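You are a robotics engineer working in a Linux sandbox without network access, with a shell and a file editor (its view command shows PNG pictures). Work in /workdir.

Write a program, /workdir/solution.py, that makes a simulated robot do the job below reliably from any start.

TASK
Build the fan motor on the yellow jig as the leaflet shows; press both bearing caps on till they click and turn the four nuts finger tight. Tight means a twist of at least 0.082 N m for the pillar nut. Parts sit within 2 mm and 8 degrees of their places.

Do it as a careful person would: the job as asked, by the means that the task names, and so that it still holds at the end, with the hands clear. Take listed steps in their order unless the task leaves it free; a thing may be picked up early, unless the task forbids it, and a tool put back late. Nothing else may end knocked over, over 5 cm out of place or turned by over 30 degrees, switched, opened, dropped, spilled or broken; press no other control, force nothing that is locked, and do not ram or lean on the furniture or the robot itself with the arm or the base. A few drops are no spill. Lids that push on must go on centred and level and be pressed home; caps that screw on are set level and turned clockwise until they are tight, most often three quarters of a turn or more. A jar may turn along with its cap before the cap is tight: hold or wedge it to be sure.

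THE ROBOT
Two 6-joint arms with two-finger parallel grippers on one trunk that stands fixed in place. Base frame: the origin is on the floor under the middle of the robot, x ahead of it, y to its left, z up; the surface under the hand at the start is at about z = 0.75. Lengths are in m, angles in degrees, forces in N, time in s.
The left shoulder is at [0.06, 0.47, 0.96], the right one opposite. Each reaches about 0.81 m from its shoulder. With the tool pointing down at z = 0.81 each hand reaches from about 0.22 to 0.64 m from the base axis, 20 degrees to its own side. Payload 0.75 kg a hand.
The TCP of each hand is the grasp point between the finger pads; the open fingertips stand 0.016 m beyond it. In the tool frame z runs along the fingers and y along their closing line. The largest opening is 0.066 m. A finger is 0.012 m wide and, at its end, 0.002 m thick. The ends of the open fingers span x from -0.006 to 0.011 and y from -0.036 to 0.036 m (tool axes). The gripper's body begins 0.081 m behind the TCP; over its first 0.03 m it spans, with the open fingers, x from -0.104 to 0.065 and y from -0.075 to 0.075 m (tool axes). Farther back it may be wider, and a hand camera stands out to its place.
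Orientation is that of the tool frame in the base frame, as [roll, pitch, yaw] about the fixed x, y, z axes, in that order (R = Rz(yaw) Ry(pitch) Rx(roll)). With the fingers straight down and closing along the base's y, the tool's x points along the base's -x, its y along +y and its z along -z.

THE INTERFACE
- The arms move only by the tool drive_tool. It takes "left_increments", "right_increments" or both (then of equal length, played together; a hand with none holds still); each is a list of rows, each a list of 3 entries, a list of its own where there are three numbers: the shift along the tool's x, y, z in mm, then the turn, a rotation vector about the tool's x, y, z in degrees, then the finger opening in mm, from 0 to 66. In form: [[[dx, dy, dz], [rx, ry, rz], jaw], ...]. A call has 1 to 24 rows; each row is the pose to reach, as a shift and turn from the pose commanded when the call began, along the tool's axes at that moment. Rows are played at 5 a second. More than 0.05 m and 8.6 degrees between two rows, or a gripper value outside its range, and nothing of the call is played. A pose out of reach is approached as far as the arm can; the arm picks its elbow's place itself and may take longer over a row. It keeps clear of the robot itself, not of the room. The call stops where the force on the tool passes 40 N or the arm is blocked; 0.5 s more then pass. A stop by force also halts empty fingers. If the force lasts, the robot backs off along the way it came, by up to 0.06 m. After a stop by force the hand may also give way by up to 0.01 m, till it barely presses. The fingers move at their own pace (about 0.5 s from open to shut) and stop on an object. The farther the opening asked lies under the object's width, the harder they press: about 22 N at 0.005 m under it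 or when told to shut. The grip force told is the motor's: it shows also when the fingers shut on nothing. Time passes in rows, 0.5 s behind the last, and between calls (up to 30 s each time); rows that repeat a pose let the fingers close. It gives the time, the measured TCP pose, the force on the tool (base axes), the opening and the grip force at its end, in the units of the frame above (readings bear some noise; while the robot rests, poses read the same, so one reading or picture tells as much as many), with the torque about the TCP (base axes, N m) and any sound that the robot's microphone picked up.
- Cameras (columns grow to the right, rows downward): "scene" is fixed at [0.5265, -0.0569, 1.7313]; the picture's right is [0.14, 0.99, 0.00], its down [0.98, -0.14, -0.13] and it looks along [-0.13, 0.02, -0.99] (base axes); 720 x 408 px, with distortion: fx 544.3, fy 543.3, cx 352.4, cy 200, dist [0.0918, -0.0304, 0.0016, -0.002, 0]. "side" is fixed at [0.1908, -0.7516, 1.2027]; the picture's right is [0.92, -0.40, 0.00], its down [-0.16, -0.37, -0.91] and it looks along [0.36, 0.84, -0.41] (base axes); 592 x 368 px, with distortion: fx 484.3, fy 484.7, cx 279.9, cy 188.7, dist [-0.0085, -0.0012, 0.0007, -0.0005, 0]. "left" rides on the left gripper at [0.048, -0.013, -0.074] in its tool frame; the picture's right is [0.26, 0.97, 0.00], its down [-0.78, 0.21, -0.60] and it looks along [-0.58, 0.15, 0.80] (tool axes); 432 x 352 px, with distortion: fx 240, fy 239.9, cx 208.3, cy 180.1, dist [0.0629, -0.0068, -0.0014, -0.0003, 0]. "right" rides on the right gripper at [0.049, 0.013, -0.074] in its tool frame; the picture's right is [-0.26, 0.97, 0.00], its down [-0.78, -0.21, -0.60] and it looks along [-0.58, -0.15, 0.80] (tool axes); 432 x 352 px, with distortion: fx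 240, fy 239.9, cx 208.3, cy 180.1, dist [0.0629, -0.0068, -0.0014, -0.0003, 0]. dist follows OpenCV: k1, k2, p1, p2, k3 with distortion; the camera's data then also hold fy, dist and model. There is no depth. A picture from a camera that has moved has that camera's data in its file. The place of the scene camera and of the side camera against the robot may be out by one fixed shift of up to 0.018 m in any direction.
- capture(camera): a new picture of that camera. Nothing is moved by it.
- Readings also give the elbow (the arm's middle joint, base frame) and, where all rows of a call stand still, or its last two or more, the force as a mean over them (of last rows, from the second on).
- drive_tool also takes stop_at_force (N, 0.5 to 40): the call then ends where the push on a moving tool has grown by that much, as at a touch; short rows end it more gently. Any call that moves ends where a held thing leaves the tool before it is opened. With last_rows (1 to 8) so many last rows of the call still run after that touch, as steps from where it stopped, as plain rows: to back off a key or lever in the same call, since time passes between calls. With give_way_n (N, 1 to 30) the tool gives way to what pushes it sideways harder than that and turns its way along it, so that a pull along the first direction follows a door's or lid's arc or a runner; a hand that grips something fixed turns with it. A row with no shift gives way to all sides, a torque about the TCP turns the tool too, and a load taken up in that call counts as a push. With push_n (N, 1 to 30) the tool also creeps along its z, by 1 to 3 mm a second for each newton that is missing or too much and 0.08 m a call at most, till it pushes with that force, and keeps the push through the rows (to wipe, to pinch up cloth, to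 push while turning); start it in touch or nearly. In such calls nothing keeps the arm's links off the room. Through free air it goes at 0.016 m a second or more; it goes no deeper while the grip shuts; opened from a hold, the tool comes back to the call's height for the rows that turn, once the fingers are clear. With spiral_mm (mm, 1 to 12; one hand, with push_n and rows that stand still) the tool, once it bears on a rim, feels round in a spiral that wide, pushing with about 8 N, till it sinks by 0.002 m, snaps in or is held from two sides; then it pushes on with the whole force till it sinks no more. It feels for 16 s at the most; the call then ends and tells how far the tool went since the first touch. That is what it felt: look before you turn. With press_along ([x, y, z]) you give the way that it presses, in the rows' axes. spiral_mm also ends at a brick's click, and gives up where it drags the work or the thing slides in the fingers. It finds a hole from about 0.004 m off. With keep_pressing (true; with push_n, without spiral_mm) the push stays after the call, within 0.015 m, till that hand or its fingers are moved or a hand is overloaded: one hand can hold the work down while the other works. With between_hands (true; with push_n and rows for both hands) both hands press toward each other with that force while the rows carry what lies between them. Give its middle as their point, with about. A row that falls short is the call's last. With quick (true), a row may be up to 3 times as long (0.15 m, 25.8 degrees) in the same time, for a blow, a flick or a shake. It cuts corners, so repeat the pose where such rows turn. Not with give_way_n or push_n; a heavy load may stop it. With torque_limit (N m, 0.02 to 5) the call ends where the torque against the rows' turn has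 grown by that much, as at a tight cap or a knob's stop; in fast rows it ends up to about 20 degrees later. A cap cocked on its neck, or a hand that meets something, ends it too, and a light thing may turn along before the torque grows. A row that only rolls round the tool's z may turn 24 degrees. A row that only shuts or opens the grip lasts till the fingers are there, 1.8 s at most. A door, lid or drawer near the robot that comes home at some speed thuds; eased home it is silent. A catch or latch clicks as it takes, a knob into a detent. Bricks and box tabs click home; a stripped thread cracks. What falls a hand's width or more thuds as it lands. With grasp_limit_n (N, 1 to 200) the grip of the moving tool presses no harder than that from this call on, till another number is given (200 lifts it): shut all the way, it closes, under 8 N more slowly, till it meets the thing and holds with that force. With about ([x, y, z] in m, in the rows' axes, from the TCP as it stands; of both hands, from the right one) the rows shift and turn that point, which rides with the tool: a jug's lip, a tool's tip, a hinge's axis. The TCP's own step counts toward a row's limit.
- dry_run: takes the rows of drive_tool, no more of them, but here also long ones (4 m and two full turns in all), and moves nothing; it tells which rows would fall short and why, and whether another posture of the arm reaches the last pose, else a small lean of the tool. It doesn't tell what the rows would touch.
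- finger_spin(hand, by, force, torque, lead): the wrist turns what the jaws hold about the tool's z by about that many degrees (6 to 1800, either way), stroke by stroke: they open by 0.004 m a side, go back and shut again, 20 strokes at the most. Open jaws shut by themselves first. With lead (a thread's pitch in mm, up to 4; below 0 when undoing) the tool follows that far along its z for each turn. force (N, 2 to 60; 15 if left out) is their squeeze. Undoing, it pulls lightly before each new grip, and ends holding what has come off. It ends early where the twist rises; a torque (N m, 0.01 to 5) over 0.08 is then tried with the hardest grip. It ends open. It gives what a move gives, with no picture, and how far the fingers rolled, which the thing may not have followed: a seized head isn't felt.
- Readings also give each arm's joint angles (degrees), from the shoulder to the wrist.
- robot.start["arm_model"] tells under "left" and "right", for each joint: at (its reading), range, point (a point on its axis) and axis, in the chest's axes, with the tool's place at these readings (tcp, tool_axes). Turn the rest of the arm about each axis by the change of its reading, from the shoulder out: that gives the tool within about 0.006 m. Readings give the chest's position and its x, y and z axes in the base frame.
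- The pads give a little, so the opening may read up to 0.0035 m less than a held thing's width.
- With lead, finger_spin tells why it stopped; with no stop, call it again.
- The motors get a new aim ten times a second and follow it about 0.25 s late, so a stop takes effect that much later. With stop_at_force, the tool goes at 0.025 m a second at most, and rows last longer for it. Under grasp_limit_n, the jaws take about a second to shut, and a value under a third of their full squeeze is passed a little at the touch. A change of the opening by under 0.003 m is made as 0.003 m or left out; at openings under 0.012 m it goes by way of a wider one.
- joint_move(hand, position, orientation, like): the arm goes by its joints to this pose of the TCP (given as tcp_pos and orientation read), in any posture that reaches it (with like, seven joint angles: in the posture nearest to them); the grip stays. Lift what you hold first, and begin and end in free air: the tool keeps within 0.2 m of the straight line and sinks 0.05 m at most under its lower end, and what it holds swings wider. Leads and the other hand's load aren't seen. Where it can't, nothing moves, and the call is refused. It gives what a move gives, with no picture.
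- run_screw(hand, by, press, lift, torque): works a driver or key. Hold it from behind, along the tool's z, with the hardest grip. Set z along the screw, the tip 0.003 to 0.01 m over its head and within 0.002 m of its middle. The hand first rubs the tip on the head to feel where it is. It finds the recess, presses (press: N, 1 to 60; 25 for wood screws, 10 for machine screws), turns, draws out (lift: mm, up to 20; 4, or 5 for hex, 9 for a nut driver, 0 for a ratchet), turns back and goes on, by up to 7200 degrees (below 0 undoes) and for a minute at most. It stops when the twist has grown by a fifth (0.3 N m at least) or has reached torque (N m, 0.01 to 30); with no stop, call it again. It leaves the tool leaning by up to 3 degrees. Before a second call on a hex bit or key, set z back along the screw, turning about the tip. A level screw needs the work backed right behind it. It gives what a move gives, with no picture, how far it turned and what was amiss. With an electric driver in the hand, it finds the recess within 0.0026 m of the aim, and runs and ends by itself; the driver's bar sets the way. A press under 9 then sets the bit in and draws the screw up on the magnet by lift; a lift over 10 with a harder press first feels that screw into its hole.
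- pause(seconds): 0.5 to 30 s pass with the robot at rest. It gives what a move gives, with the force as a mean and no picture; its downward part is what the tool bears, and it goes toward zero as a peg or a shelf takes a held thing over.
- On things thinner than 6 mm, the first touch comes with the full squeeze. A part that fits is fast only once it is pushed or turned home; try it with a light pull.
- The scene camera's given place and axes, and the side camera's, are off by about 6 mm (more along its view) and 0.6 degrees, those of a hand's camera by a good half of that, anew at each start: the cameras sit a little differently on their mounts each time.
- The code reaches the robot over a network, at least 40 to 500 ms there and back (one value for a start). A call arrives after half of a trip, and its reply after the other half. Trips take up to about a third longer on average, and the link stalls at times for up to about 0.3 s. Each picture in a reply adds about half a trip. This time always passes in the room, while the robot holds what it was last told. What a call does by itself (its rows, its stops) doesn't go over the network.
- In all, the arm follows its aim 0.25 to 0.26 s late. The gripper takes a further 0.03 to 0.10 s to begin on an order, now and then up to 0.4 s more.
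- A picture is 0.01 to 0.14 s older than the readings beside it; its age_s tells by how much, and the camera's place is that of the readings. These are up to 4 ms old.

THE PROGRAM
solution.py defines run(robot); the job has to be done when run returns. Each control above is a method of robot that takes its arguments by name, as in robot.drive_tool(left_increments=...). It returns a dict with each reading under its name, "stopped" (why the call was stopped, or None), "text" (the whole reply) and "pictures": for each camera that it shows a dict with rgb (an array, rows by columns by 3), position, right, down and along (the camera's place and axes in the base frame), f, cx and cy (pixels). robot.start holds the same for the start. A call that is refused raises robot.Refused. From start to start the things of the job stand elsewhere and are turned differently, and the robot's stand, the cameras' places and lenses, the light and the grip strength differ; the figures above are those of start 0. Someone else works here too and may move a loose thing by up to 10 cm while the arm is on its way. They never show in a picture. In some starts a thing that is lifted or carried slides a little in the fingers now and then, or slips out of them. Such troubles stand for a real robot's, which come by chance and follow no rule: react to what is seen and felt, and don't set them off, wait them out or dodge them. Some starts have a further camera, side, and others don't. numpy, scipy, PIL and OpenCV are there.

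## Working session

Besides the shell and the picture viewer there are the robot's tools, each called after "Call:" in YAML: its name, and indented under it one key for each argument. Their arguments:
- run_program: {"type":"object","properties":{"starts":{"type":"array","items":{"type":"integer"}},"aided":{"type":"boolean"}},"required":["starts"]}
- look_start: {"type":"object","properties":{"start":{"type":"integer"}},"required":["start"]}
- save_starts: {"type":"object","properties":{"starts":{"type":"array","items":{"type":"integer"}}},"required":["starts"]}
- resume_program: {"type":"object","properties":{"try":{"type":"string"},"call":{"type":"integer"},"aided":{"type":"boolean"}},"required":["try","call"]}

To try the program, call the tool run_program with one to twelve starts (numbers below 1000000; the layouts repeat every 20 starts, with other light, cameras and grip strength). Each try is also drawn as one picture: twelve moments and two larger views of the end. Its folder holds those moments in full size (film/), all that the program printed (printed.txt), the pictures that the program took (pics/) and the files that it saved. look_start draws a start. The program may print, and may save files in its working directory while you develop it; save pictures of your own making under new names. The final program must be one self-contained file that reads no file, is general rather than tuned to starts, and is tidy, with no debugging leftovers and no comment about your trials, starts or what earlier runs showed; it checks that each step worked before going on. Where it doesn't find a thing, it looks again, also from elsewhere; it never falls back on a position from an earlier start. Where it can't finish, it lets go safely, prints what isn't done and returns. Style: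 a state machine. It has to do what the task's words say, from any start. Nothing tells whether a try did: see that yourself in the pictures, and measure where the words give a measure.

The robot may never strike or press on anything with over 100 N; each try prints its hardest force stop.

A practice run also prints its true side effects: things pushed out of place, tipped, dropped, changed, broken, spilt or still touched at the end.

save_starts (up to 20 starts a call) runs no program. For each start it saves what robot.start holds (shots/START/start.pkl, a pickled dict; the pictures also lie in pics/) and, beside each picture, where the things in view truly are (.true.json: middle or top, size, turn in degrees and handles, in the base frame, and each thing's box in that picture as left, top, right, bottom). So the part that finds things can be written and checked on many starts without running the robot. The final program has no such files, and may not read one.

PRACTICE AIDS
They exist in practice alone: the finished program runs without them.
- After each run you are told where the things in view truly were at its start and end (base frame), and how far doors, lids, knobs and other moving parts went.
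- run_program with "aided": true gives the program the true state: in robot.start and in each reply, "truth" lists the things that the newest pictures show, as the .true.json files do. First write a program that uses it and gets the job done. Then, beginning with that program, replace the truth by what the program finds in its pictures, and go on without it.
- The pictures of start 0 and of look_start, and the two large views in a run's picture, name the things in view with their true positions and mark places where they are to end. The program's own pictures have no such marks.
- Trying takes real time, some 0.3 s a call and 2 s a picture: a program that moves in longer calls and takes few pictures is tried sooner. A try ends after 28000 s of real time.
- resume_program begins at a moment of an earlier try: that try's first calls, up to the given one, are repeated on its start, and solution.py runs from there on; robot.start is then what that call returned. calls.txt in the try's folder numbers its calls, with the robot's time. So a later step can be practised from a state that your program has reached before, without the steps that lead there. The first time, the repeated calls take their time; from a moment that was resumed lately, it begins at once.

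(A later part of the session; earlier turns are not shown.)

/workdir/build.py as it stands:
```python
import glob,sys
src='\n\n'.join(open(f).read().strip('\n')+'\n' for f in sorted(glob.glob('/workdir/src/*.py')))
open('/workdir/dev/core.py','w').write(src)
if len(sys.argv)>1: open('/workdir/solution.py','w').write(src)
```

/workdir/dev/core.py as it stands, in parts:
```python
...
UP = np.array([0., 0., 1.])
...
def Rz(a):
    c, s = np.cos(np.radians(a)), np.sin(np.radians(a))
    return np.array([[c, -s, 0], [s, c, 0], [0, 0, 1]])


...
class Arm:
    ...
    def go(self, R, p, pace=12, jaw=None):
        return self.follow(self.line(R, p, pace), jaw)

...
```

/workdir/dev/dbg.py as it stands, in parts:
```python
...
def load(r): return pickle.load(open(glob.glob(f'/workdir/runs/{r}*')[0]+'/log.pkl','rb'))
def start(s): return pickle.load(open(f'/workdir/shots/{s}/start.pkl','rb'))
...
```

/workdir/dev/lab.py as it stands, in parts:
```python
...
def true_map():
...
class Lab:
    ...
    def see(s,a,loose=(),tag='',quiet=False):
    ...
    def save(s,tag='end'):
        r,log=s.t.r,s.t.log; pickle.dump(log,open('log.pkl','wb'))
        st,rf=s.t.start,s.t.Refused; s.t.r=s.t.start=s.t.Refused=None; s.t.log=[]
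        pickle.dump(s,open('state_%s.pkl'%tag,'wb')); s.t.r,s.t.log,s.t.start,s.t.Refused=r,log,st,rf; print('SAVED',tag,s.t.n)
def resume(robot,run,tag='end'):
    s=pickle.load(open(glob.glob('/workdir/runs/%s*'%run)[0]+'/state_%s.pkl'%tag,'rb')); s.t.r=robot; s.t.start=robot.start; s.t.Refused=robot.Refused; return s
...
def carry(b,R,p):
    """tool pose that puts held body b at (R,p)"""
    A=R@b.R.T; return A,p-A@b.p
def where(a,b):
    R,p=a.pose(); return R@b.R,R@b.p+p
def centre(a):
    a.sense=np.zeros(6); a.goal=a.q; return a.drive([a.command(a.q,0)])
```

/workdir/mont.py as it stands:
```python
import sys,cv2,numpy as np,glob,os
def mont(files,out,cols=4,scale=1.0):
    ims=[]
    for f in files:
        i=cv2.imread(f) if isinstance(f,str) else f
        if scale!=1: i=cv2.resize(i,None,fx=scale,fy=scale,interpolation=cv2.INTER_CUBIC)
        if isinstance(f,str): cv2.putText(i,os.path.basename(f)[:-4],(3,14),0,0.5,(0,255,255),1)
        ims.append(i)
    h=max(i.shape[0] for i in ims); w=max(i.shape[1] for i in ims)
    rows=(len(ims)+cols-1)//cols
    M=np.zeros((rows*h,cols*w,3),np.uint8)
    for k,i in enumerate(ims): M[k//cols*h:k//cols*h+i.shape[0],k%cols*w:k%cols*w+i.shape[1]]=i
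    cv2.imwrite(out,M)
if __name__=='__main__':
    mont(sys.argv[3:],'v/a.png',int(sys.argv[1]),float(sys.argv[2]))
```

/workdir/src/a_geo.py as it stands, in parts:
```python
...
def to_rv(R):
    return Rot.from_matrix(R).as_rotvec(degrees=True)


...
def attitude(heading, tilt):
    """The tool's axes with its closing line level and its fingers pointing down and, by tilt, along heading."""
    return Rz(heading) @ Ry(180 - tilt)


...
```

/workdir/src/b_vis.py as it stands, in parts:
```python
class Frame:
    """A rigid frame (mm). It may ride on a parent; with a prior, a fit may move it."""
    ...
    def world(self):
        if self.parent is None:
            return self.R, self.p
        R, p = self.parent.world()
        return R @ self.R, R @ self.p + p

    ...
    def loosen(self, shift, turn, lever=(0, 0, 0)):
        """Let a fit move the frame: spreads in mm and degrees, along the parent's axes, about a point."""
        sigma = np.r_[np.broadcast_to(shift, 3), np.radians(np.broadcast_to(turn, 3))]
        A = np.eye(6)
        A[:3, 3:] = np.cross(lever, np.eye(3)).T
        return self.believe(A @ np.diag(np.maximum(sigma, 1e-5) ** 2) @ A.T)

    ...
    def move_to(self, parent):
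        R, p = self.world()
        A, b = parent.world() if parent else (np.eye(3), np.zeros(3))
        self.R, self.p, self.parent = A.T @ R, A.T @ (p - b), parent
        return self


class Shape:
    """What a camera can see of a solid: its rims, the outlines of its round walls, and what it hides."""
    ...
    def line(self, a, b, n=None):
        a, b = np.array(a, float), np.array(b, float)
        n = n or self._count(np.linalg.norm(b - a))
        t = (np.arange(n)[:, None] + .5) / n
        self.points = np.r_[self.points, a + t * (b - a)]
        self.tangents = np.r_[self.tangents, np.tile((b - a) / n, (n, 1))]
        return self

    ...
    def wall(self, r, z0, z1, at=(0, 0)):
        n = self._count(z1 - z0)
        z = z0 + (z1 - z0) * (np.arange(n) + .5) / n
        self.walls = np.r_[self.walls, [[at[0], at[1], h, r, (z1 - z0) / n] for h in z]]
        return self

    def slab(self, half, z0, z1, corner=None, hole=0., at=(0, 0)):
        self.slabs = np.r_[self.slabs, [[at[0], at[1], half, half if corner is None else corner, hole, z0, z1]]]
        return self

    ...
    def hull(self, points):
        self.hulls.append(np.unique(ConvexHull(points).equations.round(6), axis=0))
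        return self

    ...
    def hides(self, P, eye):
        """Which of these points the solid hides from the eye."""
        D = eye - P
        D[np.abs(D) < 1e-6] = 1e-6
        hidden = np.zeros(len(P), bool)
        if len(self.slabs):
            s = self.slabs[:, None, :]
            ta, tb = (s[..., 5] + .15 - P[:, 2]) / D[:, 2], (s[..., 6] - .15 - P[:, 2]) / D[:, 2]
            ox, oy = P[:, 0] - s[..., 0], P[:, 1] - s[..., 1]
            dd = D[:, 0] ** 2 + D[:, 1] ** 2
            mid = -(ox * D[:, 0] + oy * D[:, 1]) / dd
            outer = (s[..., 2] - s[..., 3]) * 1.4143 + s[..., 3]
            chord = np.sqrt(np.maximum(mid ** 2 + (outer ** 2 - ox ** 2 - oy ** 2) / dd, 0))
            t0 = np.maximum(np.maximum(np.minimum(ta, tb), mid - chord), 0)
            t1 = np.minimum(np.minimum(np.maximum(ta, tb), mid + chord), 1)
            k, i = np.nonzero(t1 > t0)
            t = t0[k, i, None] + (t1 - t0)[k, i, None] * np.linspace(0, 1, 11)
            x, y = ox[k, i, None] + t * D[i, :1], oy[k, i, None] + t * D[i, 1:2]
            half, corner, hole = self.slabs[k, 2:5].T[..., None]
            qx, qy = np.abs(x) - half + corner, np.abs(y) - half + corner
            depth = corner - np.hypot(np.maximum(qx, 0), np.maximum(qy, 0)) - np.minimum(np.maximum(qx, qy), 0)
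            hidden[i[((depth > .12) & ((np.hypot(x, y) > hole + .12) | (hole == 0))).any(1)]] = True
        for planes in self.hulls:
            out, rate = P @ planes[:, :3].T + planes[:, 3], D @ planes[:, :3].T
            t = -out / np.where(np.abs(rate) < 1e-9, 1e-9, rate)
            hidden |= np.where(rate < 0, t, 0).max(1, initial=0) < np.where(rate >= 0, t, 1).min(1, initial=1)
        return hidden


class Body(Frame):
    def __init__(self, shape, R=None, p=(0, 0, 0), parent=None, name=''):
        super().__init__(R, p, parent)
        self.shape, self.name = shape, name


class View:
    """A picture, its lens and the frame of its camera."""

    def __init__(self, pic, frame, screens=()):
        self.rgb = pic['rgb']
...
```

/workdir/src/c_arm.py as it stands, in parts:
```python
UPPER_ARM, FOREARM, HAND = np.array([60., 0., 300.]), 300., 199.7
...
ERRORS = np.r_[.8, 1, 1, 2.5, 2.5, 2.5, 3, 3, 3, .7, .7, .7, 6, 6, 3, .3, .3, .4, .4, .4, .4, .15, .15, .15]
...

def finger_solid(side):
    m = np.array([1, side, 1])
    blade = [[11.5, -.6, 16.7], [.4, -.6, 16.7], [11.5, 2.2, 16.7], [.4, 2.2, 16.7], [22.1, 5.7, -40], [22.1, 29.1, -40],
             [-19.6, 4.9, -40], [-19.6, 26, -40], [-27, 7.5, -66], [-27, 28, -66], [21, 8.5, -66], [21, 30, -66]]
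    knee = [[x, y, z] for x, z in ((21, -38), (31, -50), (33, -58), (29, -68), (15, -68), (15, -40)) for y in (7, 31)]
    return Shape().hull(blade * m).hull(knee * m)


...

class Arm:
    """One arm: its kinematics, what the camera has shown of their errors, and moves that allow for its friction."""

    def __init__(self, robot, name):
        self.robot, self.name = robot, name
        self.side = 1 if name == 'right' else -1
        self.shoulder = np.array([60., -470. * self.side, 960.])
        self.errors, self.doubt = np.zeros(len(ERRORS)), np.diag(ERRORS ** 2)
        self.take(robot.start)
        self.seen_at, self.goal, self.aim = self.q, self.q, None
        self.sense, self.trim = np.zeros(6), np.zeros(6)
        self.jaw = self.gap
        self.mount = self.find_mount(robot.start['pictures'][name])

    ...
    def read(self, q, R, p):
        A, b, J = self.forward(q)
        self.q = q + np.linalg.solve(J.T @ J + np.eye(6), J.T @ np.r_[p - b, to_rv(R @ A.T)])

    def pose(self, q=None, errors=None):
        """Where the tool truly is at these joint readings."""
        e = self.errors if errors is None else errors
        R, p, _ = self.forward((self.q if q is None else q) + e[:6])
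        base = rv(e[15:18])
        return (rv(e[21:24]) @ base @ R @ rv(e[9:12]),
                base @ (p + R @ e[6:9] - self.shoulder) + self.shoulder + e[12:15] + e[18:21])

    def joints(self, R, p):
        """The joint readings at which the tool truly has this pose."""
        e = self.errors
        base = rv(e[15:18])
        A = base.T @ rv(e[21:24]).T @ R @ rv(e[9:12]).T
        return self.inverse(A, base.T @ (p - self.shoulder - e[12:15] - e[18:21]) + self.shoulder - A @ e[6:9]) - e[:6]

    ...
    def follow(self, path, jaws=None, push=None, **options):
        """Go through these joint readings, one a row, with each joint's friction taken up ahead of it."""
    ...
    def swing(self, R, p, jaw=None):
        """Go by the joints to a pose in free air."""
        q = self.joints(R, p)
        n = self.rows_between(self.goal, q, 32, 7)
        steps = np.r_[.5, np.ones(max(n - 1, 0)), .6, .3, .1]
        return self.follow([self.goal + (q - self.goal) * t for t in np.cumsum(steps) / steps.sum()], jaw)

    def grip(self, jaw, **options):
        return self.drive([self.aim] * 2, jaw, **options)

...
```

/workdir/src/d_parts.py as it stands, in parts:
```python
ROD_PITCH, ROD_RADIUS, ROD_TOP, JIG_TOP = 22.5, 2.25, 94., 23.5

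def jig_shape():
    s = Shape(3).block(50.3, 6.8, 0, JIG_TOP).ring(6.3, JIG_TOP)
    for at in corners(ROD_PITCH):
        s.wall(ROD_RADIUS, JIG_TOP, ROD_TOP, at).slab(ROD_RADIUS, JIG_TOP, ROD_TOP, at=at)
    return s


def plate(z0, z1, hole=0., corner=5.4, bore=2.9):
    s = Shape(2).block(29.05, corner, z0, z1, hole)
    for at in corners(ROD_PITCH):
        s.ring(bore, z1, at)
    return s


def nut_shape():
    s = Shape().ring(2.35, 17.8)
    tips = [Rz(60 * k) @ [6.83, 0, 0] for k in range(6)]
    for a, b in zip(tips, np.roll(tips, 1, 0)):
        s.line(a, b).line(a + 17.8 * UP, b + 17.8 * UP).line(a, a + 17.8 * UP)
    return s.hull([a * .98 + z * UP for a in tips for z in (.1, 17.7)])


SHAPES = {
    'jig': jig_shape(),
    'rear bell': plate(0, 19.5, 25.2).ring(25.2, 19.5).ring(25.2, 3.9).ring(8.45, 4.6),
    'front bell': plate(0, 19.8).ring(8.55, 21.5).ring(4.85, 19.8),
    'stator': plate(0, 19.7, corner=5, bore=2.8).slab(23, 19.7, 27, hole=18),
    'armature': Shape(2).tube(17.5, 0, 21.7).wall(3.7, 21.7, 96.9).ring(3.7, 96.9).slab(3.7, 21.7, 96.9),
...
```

View /workdir/v/a.png

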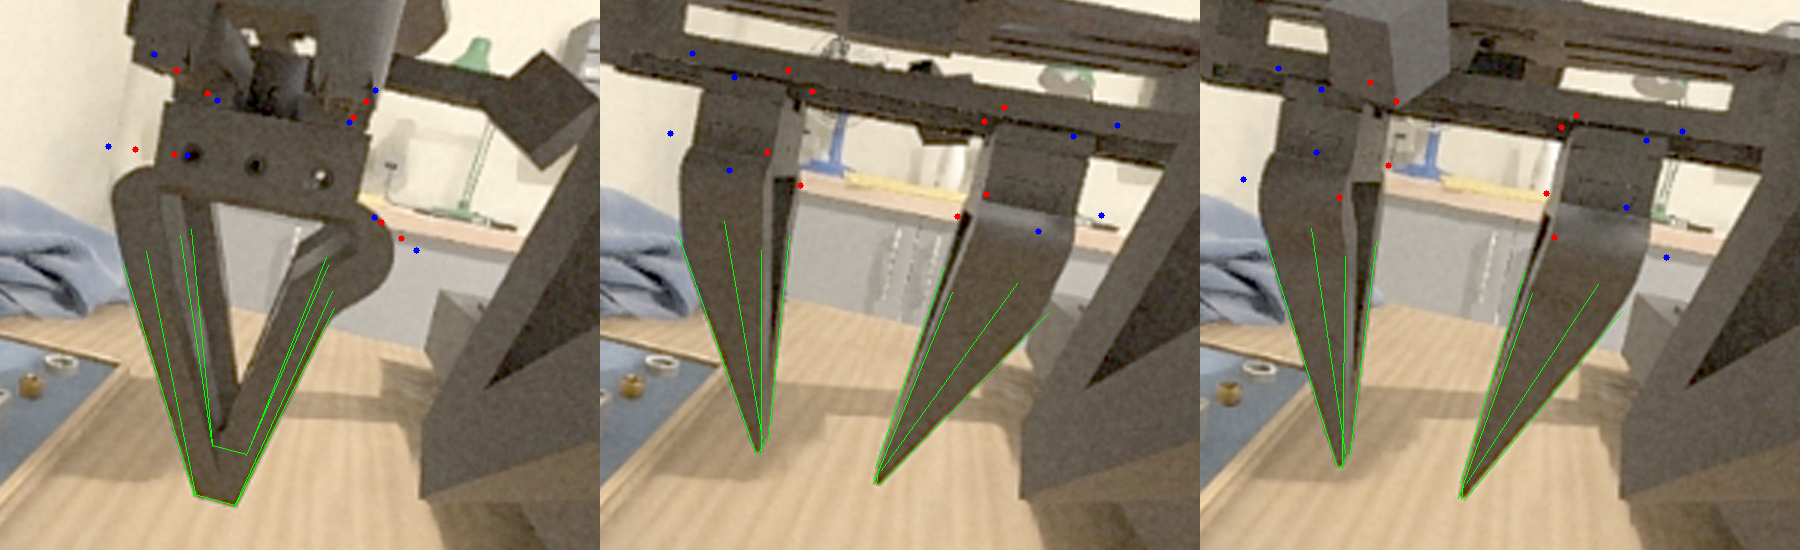

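```bash
cd /workdir && cat > solution.py <<'EOF'
import sys; sys.path.insert(0,'/workdir/dev')
from lab import *
def run(robot):
    s=resume(robot,'006'); L,R,W=s.L,s.R,s.W
    top=W['jig'].p+[-22.5,-22.5,95.3]
    A=attitude(42,4)
    R.go(R.pose()[0],R.pose()[1]+100*UP); R.swing(A,top+45*UP,jaw=16); s.see(R,tag='a')
    def probe(A,x,z):
        p=top-A@[x,0,z]
        R.go(A,p+8*UP,jaw=16,pace=8); R.go(A,p,pace=4); centre(R); R.grip(0); B,c=R.pose(); print('top at',B.T@(top-c),'gap',round(R.gap,1),R.force); R.grip(16)
    for x in (-12,-9,-7,-5,-3,0,5,10,13,15): probe(A,x,8)
    A=attitude(42,45)
    R.go(R.pose()[0],R.pose()[1]+30*UP); R.swing(A,top+25*UP); s.see(R,tag='b')
    for z in (8,0,-8,-14,-20,-28): probe(A,-5,z-5)
    R.go(A,R.pose()[1]+40*UP)
    s.save()
EOF
```

```text
(no output)
```

Call:
resume_program:
  try: "006_start8"
  call: 27

```text
start 8: the program ran to its end; ended at 157 s after 87 calls; force stops 0; side effects: none; picture: runs/009_start8/film.png
truly, at the start (base frame, m): rear end bell middle [0.475, 0.075, 0.768], turned -90.0 degrees; front end bell middle [0.475, -0.195, 0.769], turned -90.0 degrees; stator middle [0.585, 0.075, 0.778], turned -90.0 degrees; armature middle [0.595, 0.165, 0.825], turned -90.0 degrees; nylon spacer middle [0.595, 0.215, 0.764], turned -90.0 degrees; shaft bush middle [0.455, 0.155, 0.763], turned -90.0 degrees; felt ring middle [0.455, 0.208, 0.762], turned -90.0 degrees; shaft bush middle [0.455, -0.275, 0.763], turned -90.0 degrees; felt ring middle [0.455, -0.328, 0.762], turned -90.0 degrees; fibre washer middle [0.57, -0.175, 0.769], turned -90.0 degrees; fibre washer middle [0.57, -0.223, 0.769], turned -90.0 degrees; fibre washer middle [0.57, -0.271, 0.769], turned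 -90.0 degrees; fibre washer middle [0.57, -0.319, 0.769], turned -90.0 degrees; bearing cap middle [0.515, 0.175, 0.764], turned -90.0 degrees; bearing cap middle [0.515, -0.295, 0.764], turned -90.0 degrees; pillar nut middle [0.62, -0.175, 0.769], turned -90.0 degrees
truly, at the end (base frame, m): rear end bell middle [0.475, 0.075, 0.768], turned -90.0 degrees; front end bell middle [0.475, -0.195, 0.769], turned -90.0 degrees; stator middle [0.585, 0.075, 0.778], turned -90.0 degrees; armature middle [0.595, 0.165, 0.825], turned -90.0 degrees; nylon spacer middle [0.595, 0.215, 0.764], turned -90.0 degrees; shaft bush middle [0.455, 0.155, 0.763], turned -90.0 degrees; felt ring middle [0.455, 0.208, 0.762], turned -90.0 degrees; shaft bush middle [0.455, -0.275, 0.763], turned -90.0 degrees; felt ring middle [0.455, -0.328, 0.762], turned -90.0 degrees; fibre washer middle [0.57, -0.175, 0.769], turned -90.0 degrees; fibre washer middle [0.57, -0.223, 0.769], turned -90.0 degrees; fibre washer middle [0.57, -0.271, 0.769], turned -90.0 degrees; fibre washer middle [0.57, -0.319, 0.769], turned -90.0 degrees; bearing cap middle [0.515, 0.175, 0.764], turned -90.0 degrees; bearing cap middle [0.515, -0.295, 0.764], turned -90.0 degrees; pillar nut middle [0.62, -0.175, 0.769], turned -90.0 degrees
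30 see a 0.84 surprise [-0.71  0.65 -0.42] [ 0.05  0.25 -0.18]
top at [-13.64   0.34   5.6 ] gap 0.0 [ 2.82  2.22 -0.55]
top at [-8.98 -0.29  7.57] gap 0.0 [-0.26 -0.62 -0.59]
top at [-8.73 -0.16  7.15] gap 0.0 [ 1.44  1.4  -0.4 ]
top at [-5.72  0.41  7.13] gap 0.0 [ 0.38  0.61 -0.92]
top at [-4.17  0.84  8.17] gap 0.0 [2.31 1.78 3.03]
top at [-0.61  0.45  6.16] gap 4.3 [-2.16 -2.15  0.  ]
top at [4.31 0.35 8.68] gap 4.3 [0.78 0.56 0.25]
top at [8.98 0.45 7.8 ] gap 4.3 [-2.61 -2.58 -0.14]
top at [13.55 -0.39  8.53] gap 0.0 [ 0.6   0.79 -0.02]
top at [16.94 -0.23 14.94] gap 0.0 [3.01 2.61 0.1 ]
83 see b 0.81 surprise [-3.49 -3.29 -3.67] [-0.41  0.28 -0.04]
top at [-3.14  0.64  3.97] gap 4.3 [ 0.47  0.95 -0.29]
top at [-3.09  0.89 -3.49] gap 2.4 [ 1.73  1.33 -0.39]
top at [ -3.73   1.08 -12.09] gap 1.0 [ 0.25  0.58 -0.51]
top at [ -2.62   1.14 -18.1 ] gap 0.0 [ 1.61  1.23 -0.66]
top at [ -1.18   0.94 -23.72] gap 0.0 [ 0.82  0.5  -0.38]
top at [ -2.69   1.57 -32.01] gap 0.0 [-0.06 -0.54 -0.67]
SAVED end 114
```

```bash
cd /workdir
python - <<'EOF'
s=open('/workdir/src/b_vis.py').read()
s=s.replace('''        return hidden

''','''        return hidden

    def distance(self, P):
        """How far each of these points lies outside the solid's slabs."""
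        s = self.slabs[:, None, :]
        x, y = P[:, 0] - s[..., 0], P[:, 1] - s[..., 1]
        qx, qy = np.abs(x) - s[..., 2] + s[..., 3], np.abs(y) - s[..., 2] + s[..., 3]
        out = np.hypot(np.maximum(qx, 0), np.maximum(qy, 0)) + np.minimum(np.maximum(qx, qy), 0) - s[..., 3]
        out = np.maximum(out, np.where(s[..., 4] > 0, s[..., 4] - np.hypot(x, y), -99))
        over = np.maximum(s[..., 5] - P[:, 2], P[:, 2] - s[..., 6])
        return (np.hypot(np.maximum(out, 0), np.maximum(over, 0)) + np.minimum(np.maximum(out, over), 0)).min(0, initial=99)

''',1)
open('/workdir/src/b_vis.py','w').write(s)
s=open('/workdir/src/c_arm.py').read()
a=s.index('def finger_solid'); b=s.index('class Arm:')
s=s[:a]+'''def skin(sections, step):
    """Points on a solid whose cross-sections (z, x0, x1, y0, y1) are rectangles."""
    sections, points = np.array(sections, float), []
    for z in np.linspace(sections[0, 0], sections[-1, 0], int(np.ptp(sections[:, 0]) / step) + 2):
        x0, x1, y0, y1 = (np.interp(z, sections[:, 0], column) for column in sections.T[1:])
        x, y = np.meshgrid(*(np.linspace(a, b, int((b - a) / step) + 2) for a, b in ((x0, x1), (y0, y1))))
        rim = (x == x0) | (x == x1) | (y == y0) | (y == y1) | (z == sections[-1, 0])
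        points.append(np.c_[x[rim], y[rim], np.full(rim.sum(), z)])
    return np.concatenate(points)


FINGER = [(-72, -18, 18, 7.5, 25), (-52, -24, 28, 7, 26), (-44, -21.5, 30, 6.7, 26), (-36, -18.5, 27.5, 6, 24.6),
          (16.1, 1, 10.9, 0, 1.6)]
FINGER_SKIN = skin(FINGER, 2.5)
HAND_SKIN = np.r_[skin([(-115, -28, 28, -76, 76), (-72, -20, 20, -72, 72)], 6),
                  skin([(-98, 20, 68, -28, 28), (-68, 38, 62, -26, 26)], 6),
                  skin([(-150, -105, -28, -28, 28), (-95, -105, -55, -28, 28)], 8),
                  skin([(-240, -35, 35, -35, 35), (-115, -30, 30, -30, 30)], 10)]
PINCH = np.array([5.9, 0, 14.])


def finger_solid(side):
    m = np.array([1, side, 1])
    blade = [[11.5, -.6, 16.7], [.4, -.6, 16.7], [11.5, 2.2, 16.7], [.4, 2.2, 16.7], [22.3, 5.7, -40], [22.3, 28.5, -40],
             [-20.5, 4.9, -40], [-20.5, 27, -40], [-27, 7, -60], [-27, 27, -60], [21, 8, -72], [21, 28, -72]]
    knee = [[x, y, z] for x, z in ((21, -34), (30, -43), (32, -50), (28, -58), (15, -62), (15, -36)) for y in (6, 28)]
    return Shape().hull(blade * m).hull(knee * m)


FINGERS = {side: finger_solid(side) for side in (1, -1)}


def clearance(R, p, gap, bodies):
    """The least distance between a hand at this pose and some bodies."""
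    finger = FINGER_SKIN + [0, gap / 2, 0]
    X = np.r_[finger, finger * [1, -1, 1], HAND_SKIN] @ R.T + p
    least = 30.
    for body in bodies:
        A, b = body.world()
        P = (X - b) @ A
        slabs = body.shape.slabs
        if len(slabs):
            wide = (np.abs(slabs[:, :2]).max(1) + slabs[:, 2]).max() + least
            near = (np.abs(P[:, :2]).max(1) < wide) & (P[:, 2] < slabs[:, 6].max() + least)
            least = body.shape.distance(P[near]).min(initial=least)
    return least


'''+s[b:]
s=s.replace("self.errors, self.doubt = np.zeros(len(ERRORS)), np.diag(ERRORS ** 2)","self.errors, self.doubt = np.zeros(len(ERRORS)), np.diag(ERRORS ** 2)\n        self.errors[6] = -2.3")
open('/workdir/src/c_arm.py','w').write(s)
s=open('/workdir/src/d_parts.py').read()
s=s.replace("22.5, 2.25, 94., 23.5","22.5, 2.25, 95.3, 23.5").replace("s.wall(ROD_RADIUS, JIG_TOP, ROD_TOP, at)","s.wall(ROD_RADIUS, JIG_TOP, ROD_TOP - 3, at)")
s=s.replace("plate(0, 19.5, 25.2).ring","plate(0, 19.5, 25.2).slab(29, 0, 3.7, 5.4, 4.8).ring")
s=s.replace("    return s.hull([a * .98","    return s.slab(5.9, 0, 17.8).hull([a * .98")
open('/workdir/src/d_parts.py','w').write(s)
EOF
python build.py; cd dev; cat > c1.py <<'EOF'
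from lab import *
class Rb: pass
r=Rb(); r.start=pickle.load(open('/workdir/shots/8/start.pkl','rb')); A={n:Arm(r,n) for n in ('left','right')}
W=true_map(); jig=W['jig']; J=jig.p
def table(title,pt,gap,bodies,arm='right',heads=range(-30,121,15),tilts=(10,15,20,25,30,35,40,45)):
    print(title,'heads',list(heads)); a=A[arm]
    for t in tilts:
        row=[]
        for h in heads:
            R=attitude(h,t); p=pt-R@PINCH
            reach=np.linalg.norm(p-R[:,2]*HAND-a.shoulder)
            row.append('%5.1f'%clearance(R,p,gap,bodies) if reach<597 else '    -')
        print('%3d'%t,''.join(row))
if __name__=='__main__':
  rear=Body(SHAPES['rear bell'],p=J+23.5*UP); f=J+27*UP
  print(len(FINGER_SKIN),len(HAND_SKIN))
  H=range(-20,111,10)
  for name,gap,h in (('bush',14.5+5,6),('felt',22.8+5,5),('cap',29.4+5,11)): table(name,f+h*UP,gap,[jig,rear],heads=H)
EOF
time python c1.py
```

```text
1518 1754
bush heads [-20, -10, 0, 10, 20, 30, 40, 50, 60, 70, 80, 90, 100, 110]
 10     -    - -1.7 -1.5 -1.8 -1.4 -2.1 -2.1 -1.4 -1.8 -1.5    -    -    -
 15  -1.3 -1.4 -1.7 -1.4 -1.3 -1.9 -2.0 -2.0 -1.9 -1.3 -1.4 -1.7 -1.4    -
 20  -1.6 -1.9 -1.7 -1.9 -1.6 -1.7 -1.6 -1.6 -1.7 -1.6 -1.9 -1.7 -1.9 -1.6
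 25  -2.0 -2.0 -1.5 -2.0 -2.0 -1.4 -1.9 -1.9 -1.4 -2.0 -2.0 -1.5 -2.0 -2.0
 30  -1.4 -1.6 -1.8 -1.6 -1.4 -1.9 -2.0 -2.0 -1.9 -1.4 -1.6 -1.8 -1.6 -1.4
 35  -2.1 -2.1 -2.1 -2.1 -2.1 -2.1 -1.5 -1.5 -2.1 -2.1 -2.1 -2.1 -2.1 -2.1
 40  -3.0 -3.0 -3.0 -3.0 -3.0 -2.4 -2.1 -2.1 -2.4 -3.0 -3.0 -3.0 -3.0 -3.0
 45  -3.6 -4.4 -4.4 -4.4 -3.6 -3.2 -2.7 -2.7 -3.2 -3.6 -4.4 -4.4 -4.4 -3.6
felt heads [-20, -10, 0, 10, 20, 30, 40, 50, 60, 70, 80, 90, 100, 110]
 10     -    - -2.1 -1.6 -1.5 -1.2 -2.0 -2.0 -1.2 -1.5 -1.6    -    -    -
 15  -1.4 -2.0 -2.0 -2.0 -1.4 -1.7 -1.8 -1.8 -1.7 -1.4 -2.0 -2.0 -2.0    -
 20  -1.5 -1.8 -1.4 -1.8 -1.5 -1.9 -1.8 -1.8 -1.9 -1.5 -1.8 -1.4 -1.8 -1.5
 25  -1.8 -1.8 -1.8 -1.8 -1.8 -2.0 -1.8 -1.8 -2.0 -1.8 -1.8 -1.8 -1.8 -1.8
 30  -3.2 -3.2 -3.2 -3.2 -3.2 -3.2 -2.0 -2.0 -3.2 -3.2 -3.2 -3.2 -3.2 -3.2
 35  -3.6 -3.6 -3.6 -3.6 -3.6 -2.6 -2.4 -2.4 -2.6 -3.6 -3.6 -3.6 -3.6 -3.6
 40  -3.9 -4.8 -4.8 -4.8 -3.9 -2.8 -2.3 -2.3 -2.8 -3.9 -4.8 -4.8 -4.8 -3.9
 45  -4.2 -4.9 -5.4 -4.9 -4.2 -3.0 -2.1 -2.1 -3.0 -4.2 -4.9 -5.4 -4.9 -4.2
cap heads [-20, -10, 0, 10, 20, 30, 40, 50, 60, 70, 80, 90, 100, 110]
 10     -    - -2.1 -1.5 -1.9 -2.2 -2.2 -2.2 -2.2 -1.9 -1.5    -    -    -
 15  -1.5 -1.1 -2.0 -1.1 -1.5 -2.1 -2.1 -2.1 -2.1 -1.5 -1.1 -2.0 -1.1    -
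 20  -1.8 -2.0 -1.9 -2.0 -1.8 -1.8 -1.9 -1.9 -1.8 -1.8 -2.0 -1.9 -2.0 -1.8
 25  -1.8 -1.3 -1.9 -1.3 -1.8 -1.7 -2.1 -2.1 -1.7 -1.8 -1.3 -1.9 -1.3 -1.8
 30  -1.4 -1.6 -2.0 -1.6 -1.4 -1.7 -1.8 -1.8 -1.7 -1.4 -1.6 -2.0 -1.6 -1.4
 35  -1.8 -1.8 -1.8 -1.8 -1.8 -1.8 -2.1 -2.1 -1.8 -1.8 -1.8 -1.8 -1.8 -1.8
 40  -2.4 -2.4 -2.4 -2.4 -2.4 -2.4 -2.4 -2.4 -2.4 -2.4 -2.4 -2.4 -2.4 -2.4
 45  -2.9 -2.9 -2.9 -2.9 -2.9 -2.8 -2.5 -2.5 -2.8 -2.9 -2.9 -2.9 -2.9 -2.9
real	0m0.914s
user	0m1.239s
sys	0m0.064s
```

```bash
cd /workdir/dev; cat > c2.py <<'EOF'
from c1 import *
rear=Body(SHAPES['rear bell'],p=J+23.5*UP); f=J+27*UP
for name,w in (('bush',14.3),('felt',22.5),('cap',29.2)):
  for extra in (0,3):
    print(name,'opening +',extra,' rows tilt, cols pinch x 2.5 4 5.9 8: (lowest contact height by rim, rod clearance there)')
    for t in (20,25,28,31,34,37,40):
        row=[]
        for x in (2.5,4,5.9,8):
            R=attitude(45,t)
            for h in np.arange(2,30,.5):
                p=f+h*UP-R@[x,0,16.1]
                if clearance(R,p,w+extra,[rear])>.4: break
            row.append('%5.1f/%4.1f'%(h,clearance(R,p,w+extra,[jig])))
        print('%3d'%t,' '.join(row))
EOF
python c2.py
```

```text
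bush opening + 0  rows tilt, cols pinch x 2.5 4 5.9 8: (lowest contact height by rim, rod clearance there)
 20   5.0/-1.8   3.0/-1.2   2.5/-1.7   2.0/-2.0
 25   7.0/ 0.7   4.5/-0.6   3.5/-2.0   2.0/-1.9
 28   8.0/ 3.4   7.5/ 2.2   4.5/ 0.6   2.0/-1.2
 31   9.0/ 5.9   8.5/ 4.7   5.5/ 3.2   4.5/ 1.5
 34  10.0/ 8.0   9.5/ 6.9   6.5/ 5.5   5.5/ 4.1
 37  11.5/ 8.2  10.5/ 8.3   8.0/ 7.6   6.5/ 6.2
 40  12.5/ 8.1  11.5/ 8.3  10.0/ 8.5   7.5/ 8.1
bush opening + 3  rows tilt, cols pinch x 2.5 4 5.9 8: (lowest contact height by rim, rod clearance there)
 20   5.5/-1.8   4.5/-1.2   2.5/-1.7   2.0/-2.1
 25   7.0/ 0.5   6.5/-0.9   3.5/-1.9   3.0/-2.2
 28   9.5/ 3.0   7.5/ 1.7   6.0/ 0.1   3.5/-1.6
 31  11.0/ 5.3   8.5/ 4.1   7.5/ 2.6   4.5/ 1.0
 34  12.0/ 7.3   9.5/ 6.2   8.5/ 4.8   5.5/ 3.3
 37  13.0/ 9.0  10.5/ 8.0   9.5/ 6.7   6.5/ 5.3
 40  14.0/ 9.6  12.5/ 9.5  10.0/ 8.4   9.0/ 7.1
felt opening + 0  rows tilt, cols pinch x 2.5 4 5.9 8: (lowest contact height by rim, rod clearance there)
 20   7.5/-1.6   7.0/-1.1   4.0/-1.5   2.0/-1.7
 25   9.0/-0.1   8.0/-1.3   5.5/-1.9   4.5/-1.5
 28  10.0/ 2.2   9.0/ 0.9   6.5/-0.7   5.5/-1.8
 31  12.5/ 4.2  10.0/ 3.1   9.0/ 1.5   6.5/-0.1
 34  13.5/ 6.0  11.0/ 4.9  10.0/ 3.5   7.0/ 2.0
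 37  14.5/ 7.5  12.0/ 6.5  10.5/ 5.3   8.0/ 3.9
 40  15.0/ 8.8  13.0/ 7.9  11.5/ 6.7   9.0/ 5.5
felt opening + 3  rows tilt, cols pinch x 2.5 4 5.9 8: (lowest contact height by rim, rod clearance there)
 20   9.5/-1.7   7.0/-1.4   6.0/-1.9   3.5/-2.1
 25  11.0/-0.3   8.0/-1.7   7.5/-1.8   4.5/-1.4
 28  11.5/ 1.7  11.0/ 0.5   8.0/-1.1   7.0/-1.9
 31  12.5/ 3.6  11.5/ 2.5   9.0/ 0.9   8.0/-0.6
 34  13.5/ 5.3  12.5/ 4.2  10.0/ 2.8   8.5/ 1.3
 37  14.5/ 6.7  13.5/ 5.7  10.5/ 4.4   9.5/ 3.1
 40  15.0/ 7.8  14.0/ 6.9  11.5/ 5.8  10.5/ 4.6
cap opening + 0  rows tilt, cols pinch x 2.5 4 5.9 8: (lowest contact height by rim, rod clearance there)
 20  11.5/-1.5   9.0/-1.2   8.0/-1.6   5.5/-1.7
 25  12.5/-0.7  10.0/-1.7   9.5/-2.0   6.5/-1.3
 28  13.5/ 1.2  11.0/-0.1  10.0/-1.6   7.0/-1.9
 31  14.0/ 2.9  11.5/ 1.7  10.5/ 0.3   8.0/-1.4
 34  15.0/ 4.4  12.5/ 3.3  11.5/ 1.9  10.0/ 0.4
 37  16.0/ 5.6  13.5/ 4.6  12.0/ 3.4  11.0/ 2.0
 40  16.5/ 6.7  15.5/ 5.8  13.0/ 4.7  11.5/ 3.4
cap opening + 3  rows tilt, cols pinch x 2.5 4 5.9 8: (lowest contact height by rim, rod clearance there)
 20  11.5/-1.7  11.0/-1.4   8.0/-1.9   7.5/-2.2
 25  12.5/-1.0  12.0/-2.2  11.0/-1.8   8.5/-1.5
 28  13.5/ 0.7  12.5/-0.5  11.5/-2.1   9.0/-1.8
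 31  14.0/ 2.3  13.5/ 1.1  12.5/-0.4   9.5/-2.1
 34  15.0/ 3.6  14.0/ 2.5  13.0/ 1.2  10.5/-0.4
 37  16.0/ 4.8  15.0/ 3.8  13.5/ 2.5  11.0/ 1.2
 40  16.5/ 5.7  15.5/ 4.8  14.5/ 3.7  11.5/ 2.5
```

```bash
cd /workdir
cat >> dev/lab.py <<'EOF'
def settle(a,R,p,tol=(.7,1.2),back=12,tries=5,jaw=None,pace=4):
    fix=np.zeros(3)
    for k in range(tries):
        path=(a.line(R,p+fix+back*UP,8) if k else [])+a.line(R,p+fix,pace,start=(R,p+fix+back*UP) if k else None)
        a.follow(path,jaw); e=a.pose()[1]-p
        if np.hypot(*e[:2])<tol[0] and abs(e[2])<tol[1]: break
        fix-=e*.5
    print(a.robot.n,'settle',k+1,e); return e
def pick(s,a,name,heading,tilt,height,width,x=5.9,tol=(1,1),lift=40,**kw):
    b=s.W[name]; R=attitude(heading,tilt); P=lambda:b.world()[1]+height*UP-R@[x,0,16.1]
    now=a.pose(); 
    if now[1][2]<900: a.go(now[0],np.r_[now[1][:2],915],pace=25)
    a.swing(R,np.r_[P()[:2],915],jaw=min(66,width+14)); a.go(R,P()+25*UP,pace=25)
    s.see(a,[b.loosen((2,2,.01),(.01,.01,3))],tag='pre')
    settle(a,R,P(),tol,pace=5); centre(a); a.grip(0,**kw); print('gap',a.gap,a.reply[a.name+'_finger_force'],a.force)
    b.move_to(Frame(*a.pose())); b.p[1]=0; s.held[a.name]=(a,b); p0=b.p.copy(); a.goal=a.q
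    a.go(R,a.pose()[1]+lift*UP,pace=8); s.see(a,[b.loosen((1,.3,1),(2,4,2))],tag='up'); print('in hand',p0,b.p,to_rv(b.world()[0]))
    return b
def let_go(s,a,jaw):
    b=s.held.pop(a.name)[1]; b.parent=Frame(*a.pose()); b.move_to(None); a.grip(jaw); return b
EOF
cat > solution.py <<'EOF'
import sys; sys.path.insert(0,'/workdir/dev')
from lab import *
def run(robot):
    s=resume(robot,'006'); L,R,W=s.L,s.R,s.W
    for n in ('jig','rear bell'): W[n].shape=SHAPES[n]
    b=pick(s,R,'nut0',0,25,13,12)
    top=W['jig'].p+[-22.5,-22.5,95.3]
    R.go(R.pose()[0],R.pose()[1]+80*UP,pace=25)
    R.swing(*carry(b,Rz(72),top+15*UP)); s.see(R,[b.loosen(.5,2)],tag='over')
    L.swing(attitude(-60,40),np.array([470,10,870.])); s.see(L,tag='obs')
    settle(R,*carry(b,Rz(72),top+1*UP),tol=(.5,1.5)); s.see(L,tag='obs')
    for d in (-3,-6,-9,-12):
        R.go(*carry(b,Rz(72),top+d*UP),pace=3); A,p=where(R,b); print(d,p-top,to_rv(A),R.force)
    s.see(L,tag='on'); s.see(R,[b.loosen(1,3)],tag='on'); print(b.world()[1]-top)
    s.save()
EOF
```

```text
(no output)
```

Call:
resume_program:
  try: "006_start8"
  call: 27

```text
start 8: the program ran to its end; ended at 84 s after 26 calls; force stops 0; side effects: mo nut1 is still touched; picture: runs/010_start8/film.png
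truly, at the start (base frame, m): rear end bell middle [0.475, 0.075, 0.768], turned -90.0 degrees; front end bell middle [0.475, -0.195, 0.769], turned -90.0 degrees; stator middle [0.585, 0.075, 0.778], turned -90.0 degrees; armature middle [0.595, 0.165, 0.825], turned -90.0 degrees; nylon spacer middle [0.595, 0.215, 0.764], turned -90.0 degrees; shaft bush middle [0.455, 0.155, 0.763], turned -90.0 degrees; felt ring middle [0.455, 0.208, 0.762], turned -90.0 degrees; shaft bush middle [0.455, -0.275, 0.763], turned -90.0 degrees; felt ring middle [0.455, -0.328, 0.762], turned -90.0 degrees; fibre washer middle [0.57, -0.175, 0.769], turned -90.0 degrees; fibre washer middle [0.57, -0.223, 0.769], turned -90.0 degrees; fibre washer middle [0.57, -0.271, 0.769], turned -90.0 degrees; fibre washer middle [0.57, -0.319, 0.769], turned -90.0 degrees; bearing cap middle [0.515, 0.175, 0.764], turned -90.0 degrees; bearing cap middle [0.515, -0.295, 0.764], turned -90.0 degrees; pillar nut middle [0.62, -0.175, 0.769], turned -90.0 degrees
truly, at the end (base frame, m): rear end bell middle [0.475, 0.075, 0.768], turned -90.0 degrees; front end bell middle [0.475, -0.195, 0.769], turned -90.0 degrees; stator middle [0.585, 0.075, 0.778], turned -90.0 degrees; armature middle [0.595, 0.165, 0.825], turned -90.0 degrees; nylon spacer middle [0.595, 0.215, 0.764], turned -90.0 degrees; shaft bush middle [0.455, 0.155, 0.763], turned -90.0 degrees; felt ring middle [0.455, 0.208, 0.762], turned -90.0 degrees; shaft bush middle [0.455, -0.275, 0.763], turned -90.0 degrees; felt ring middle [0.455, -0.328, 0.762], turned -90.0 degrees; fibre washer middle [0.57, -0.175, 0.769], turned -90.0 degrees; fibre washer middle [0.57, -0.223, 0.769], turned -90.0 degrees; fibre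 washer middle [0.57, -0.271, 0.769], turned -90.0 degrees; fibre washer middle [0.57, -0.319, 0.769], turned -90.0 degrees; bearing cap middle [0.515, 0.175, 0.764], turned -90.0 degrees; bearing cap middle [0.515, -0.295, 0.764], turned -90.0 degrees; pillar nut middle [0.498, -0.082, 0.859], turned -18.0 degrees
31 see pre 0.86 surprise [-0.08 -0.75 -0.43] [-0.02  0.09 -0.08] ('nut0', np.float64(0.83))
32 settle 1 [-0.46 -0.07  0.46]
gap 11.299999999999999 21.8 [ 4.34  3.04 -0.19]
36 see up 0.86 surprise [ 0.08 -0.3   0.06] [-0.02  0.07 -0.1 ] ('nut0', np.float64(0.89))
in hand [10.38  0.   28.22] [ 9.77 -0.22 27.88] [-1.3  -1.13  0.49]
39 see over 0.88 surprise [-1.24  1.1   0.71] [ 0.29 -0.06  0.05] ('nut0', np.float64(0.86))
41 see obs 0.76 surprise [0.53 0.16 0.42] [ 0.02  0.07 -0.08]
46 settle 5 [-0.01 -0.19 -0.15]
47 see obs 0.73 surprise [ 0.12 -0.05 -0.  ] [ 0.03  0.02 -0.05]
-3 [ 0.55 -0.26 -0.43] [-0.09 -0.4  72.13] [-0.6 -0.8  4.5]
-6 [ 0.83 -0.22 -2.61] [-0.05 -0.62 72.14] [-0.9 -1.6  6. ]
-9 [ 0.95 -0.17 -2.68] [ 0.06 -0.64 72.06] [-2.8 -2.5  9.5]
-12 [ 1.23 -0.05 -2.96] [ 0.16 -0.62 72.  ] [-10.   -7.8  12. ]
52 see on 0.74 surprise [-0.23 -0.06  0.12] [ 0.03  0.04 -0.07]
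53 see on 0.86 surprise [-0.37 -0.02 -0.1 ] [-0.05  0.03  0.06] ('nut0', np.float64(0.86))
[-0.16 -0.46 -3.51]
SAVED end 53
```

```bash
cd /workdir; python mont.py 4 .6 $(ls runs/010*/o*.png | head -8)
```

```text
(no output)
```

View /workdir/v/a.png

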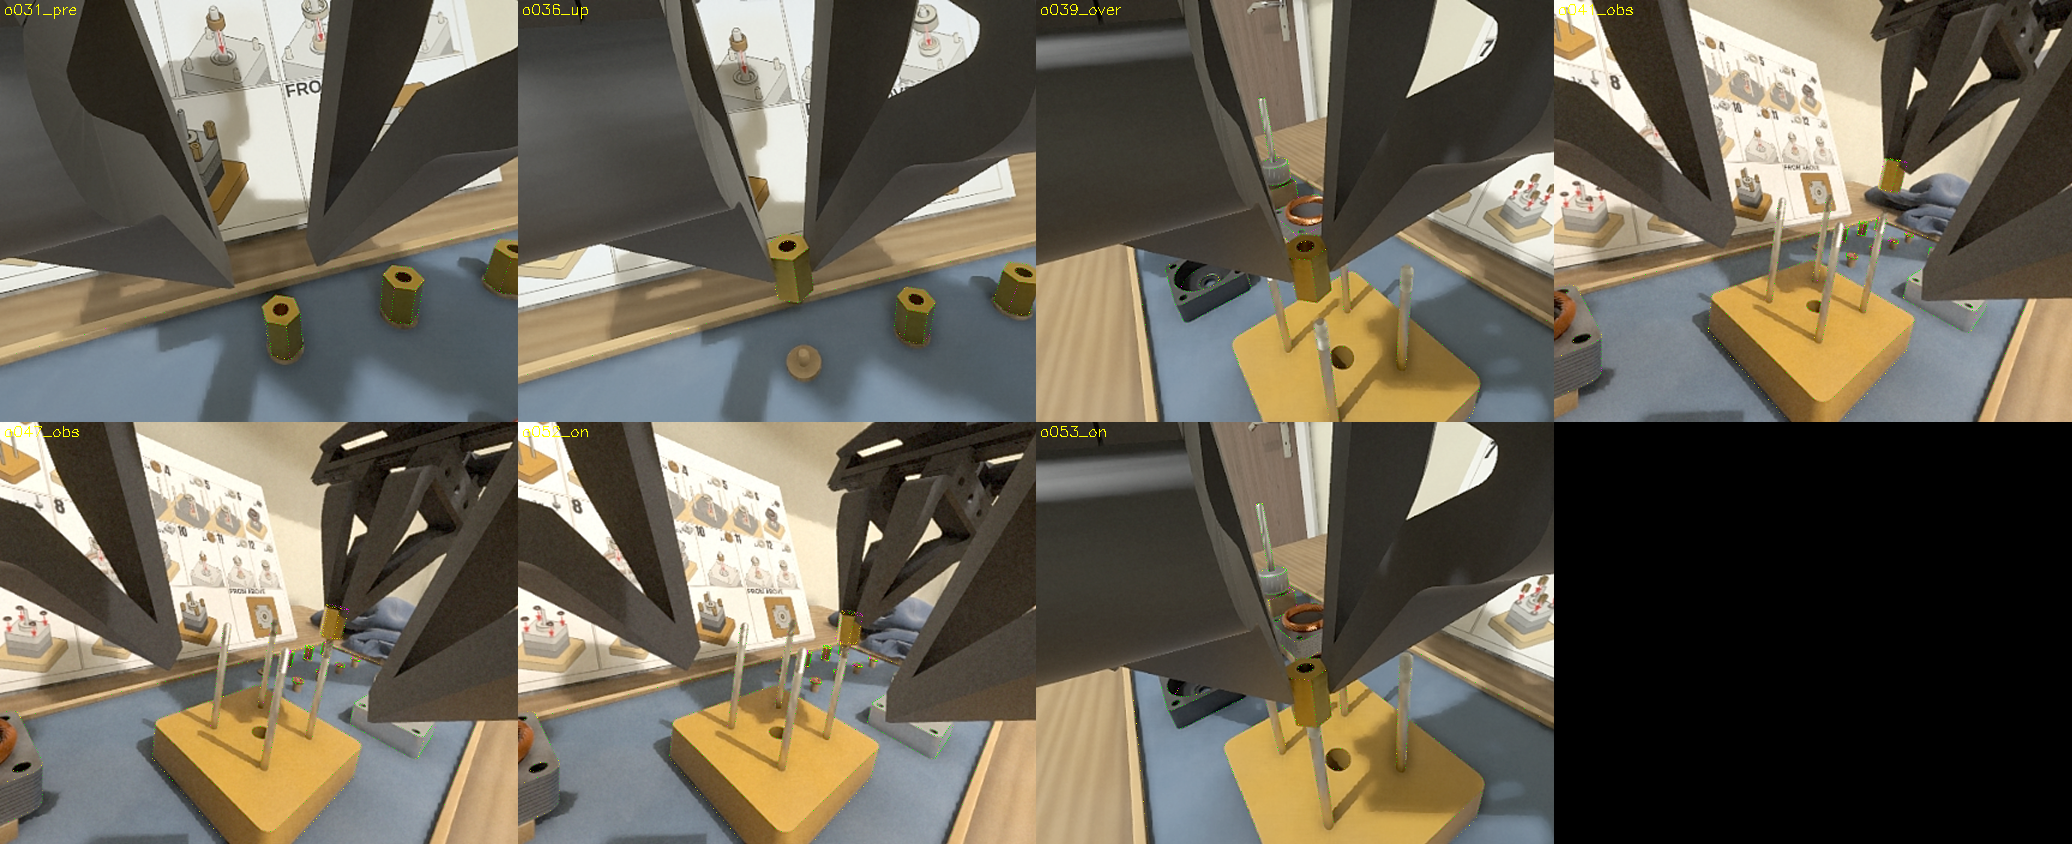

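```bash
cd /workdir && cat > solution.py <<'EOF'
import sys; sys.path.insert(0,'/workdir/dev')
from lab import *
def run(robot):
    s=resume(robot,'010'); L,R,W=s.L,s.R,s.W
    b=W['nut0']; top=W['jig'].p+[-22.5,-22.5,95.3]
    def pose(h,z): A=attitude(h,25); return A,top+(z+13)*UP-A@[5.9,0,16.1]
    arc=lambda h0,h1,z,n=9:[R.joints(*pose(h,z)) for h in np.linspace(h0,h1,n+1)[1:]]
    z=-3.4
    for k in range(13):
        if k: R.grip(0)
        g=R.gap
        R.follow(arc(72,12,z-3)); A,p=R.pose(); e=p+A@[5.9,0,16.1]-top-13*UP; F,T,g2=R.force,R.torque,R.gap
        if not k: let_go(s,R,21)
        else: R.grip(21)
        R.follow(arc(12,72,z)); A,p=R.pose(); e2=p+A@[5.9,0,16.1]-top-13*UP
        print(k,'gap %.1f %.1f'%(g,g2),e,F,T[2],'back',e2)
        if k%3==0:
            b.R=Rz(72); b.p=top+z*UP; s.see(R,[b.loosen((.3,.3,2),(1,1,10))],tag='n',quiet=True); z=b.p[2]-top[2]; print('   nut',b.p-top,to_rv(b.R),R.reply['clock'])
    s.save()
EOF
```

```text
(no output)
```

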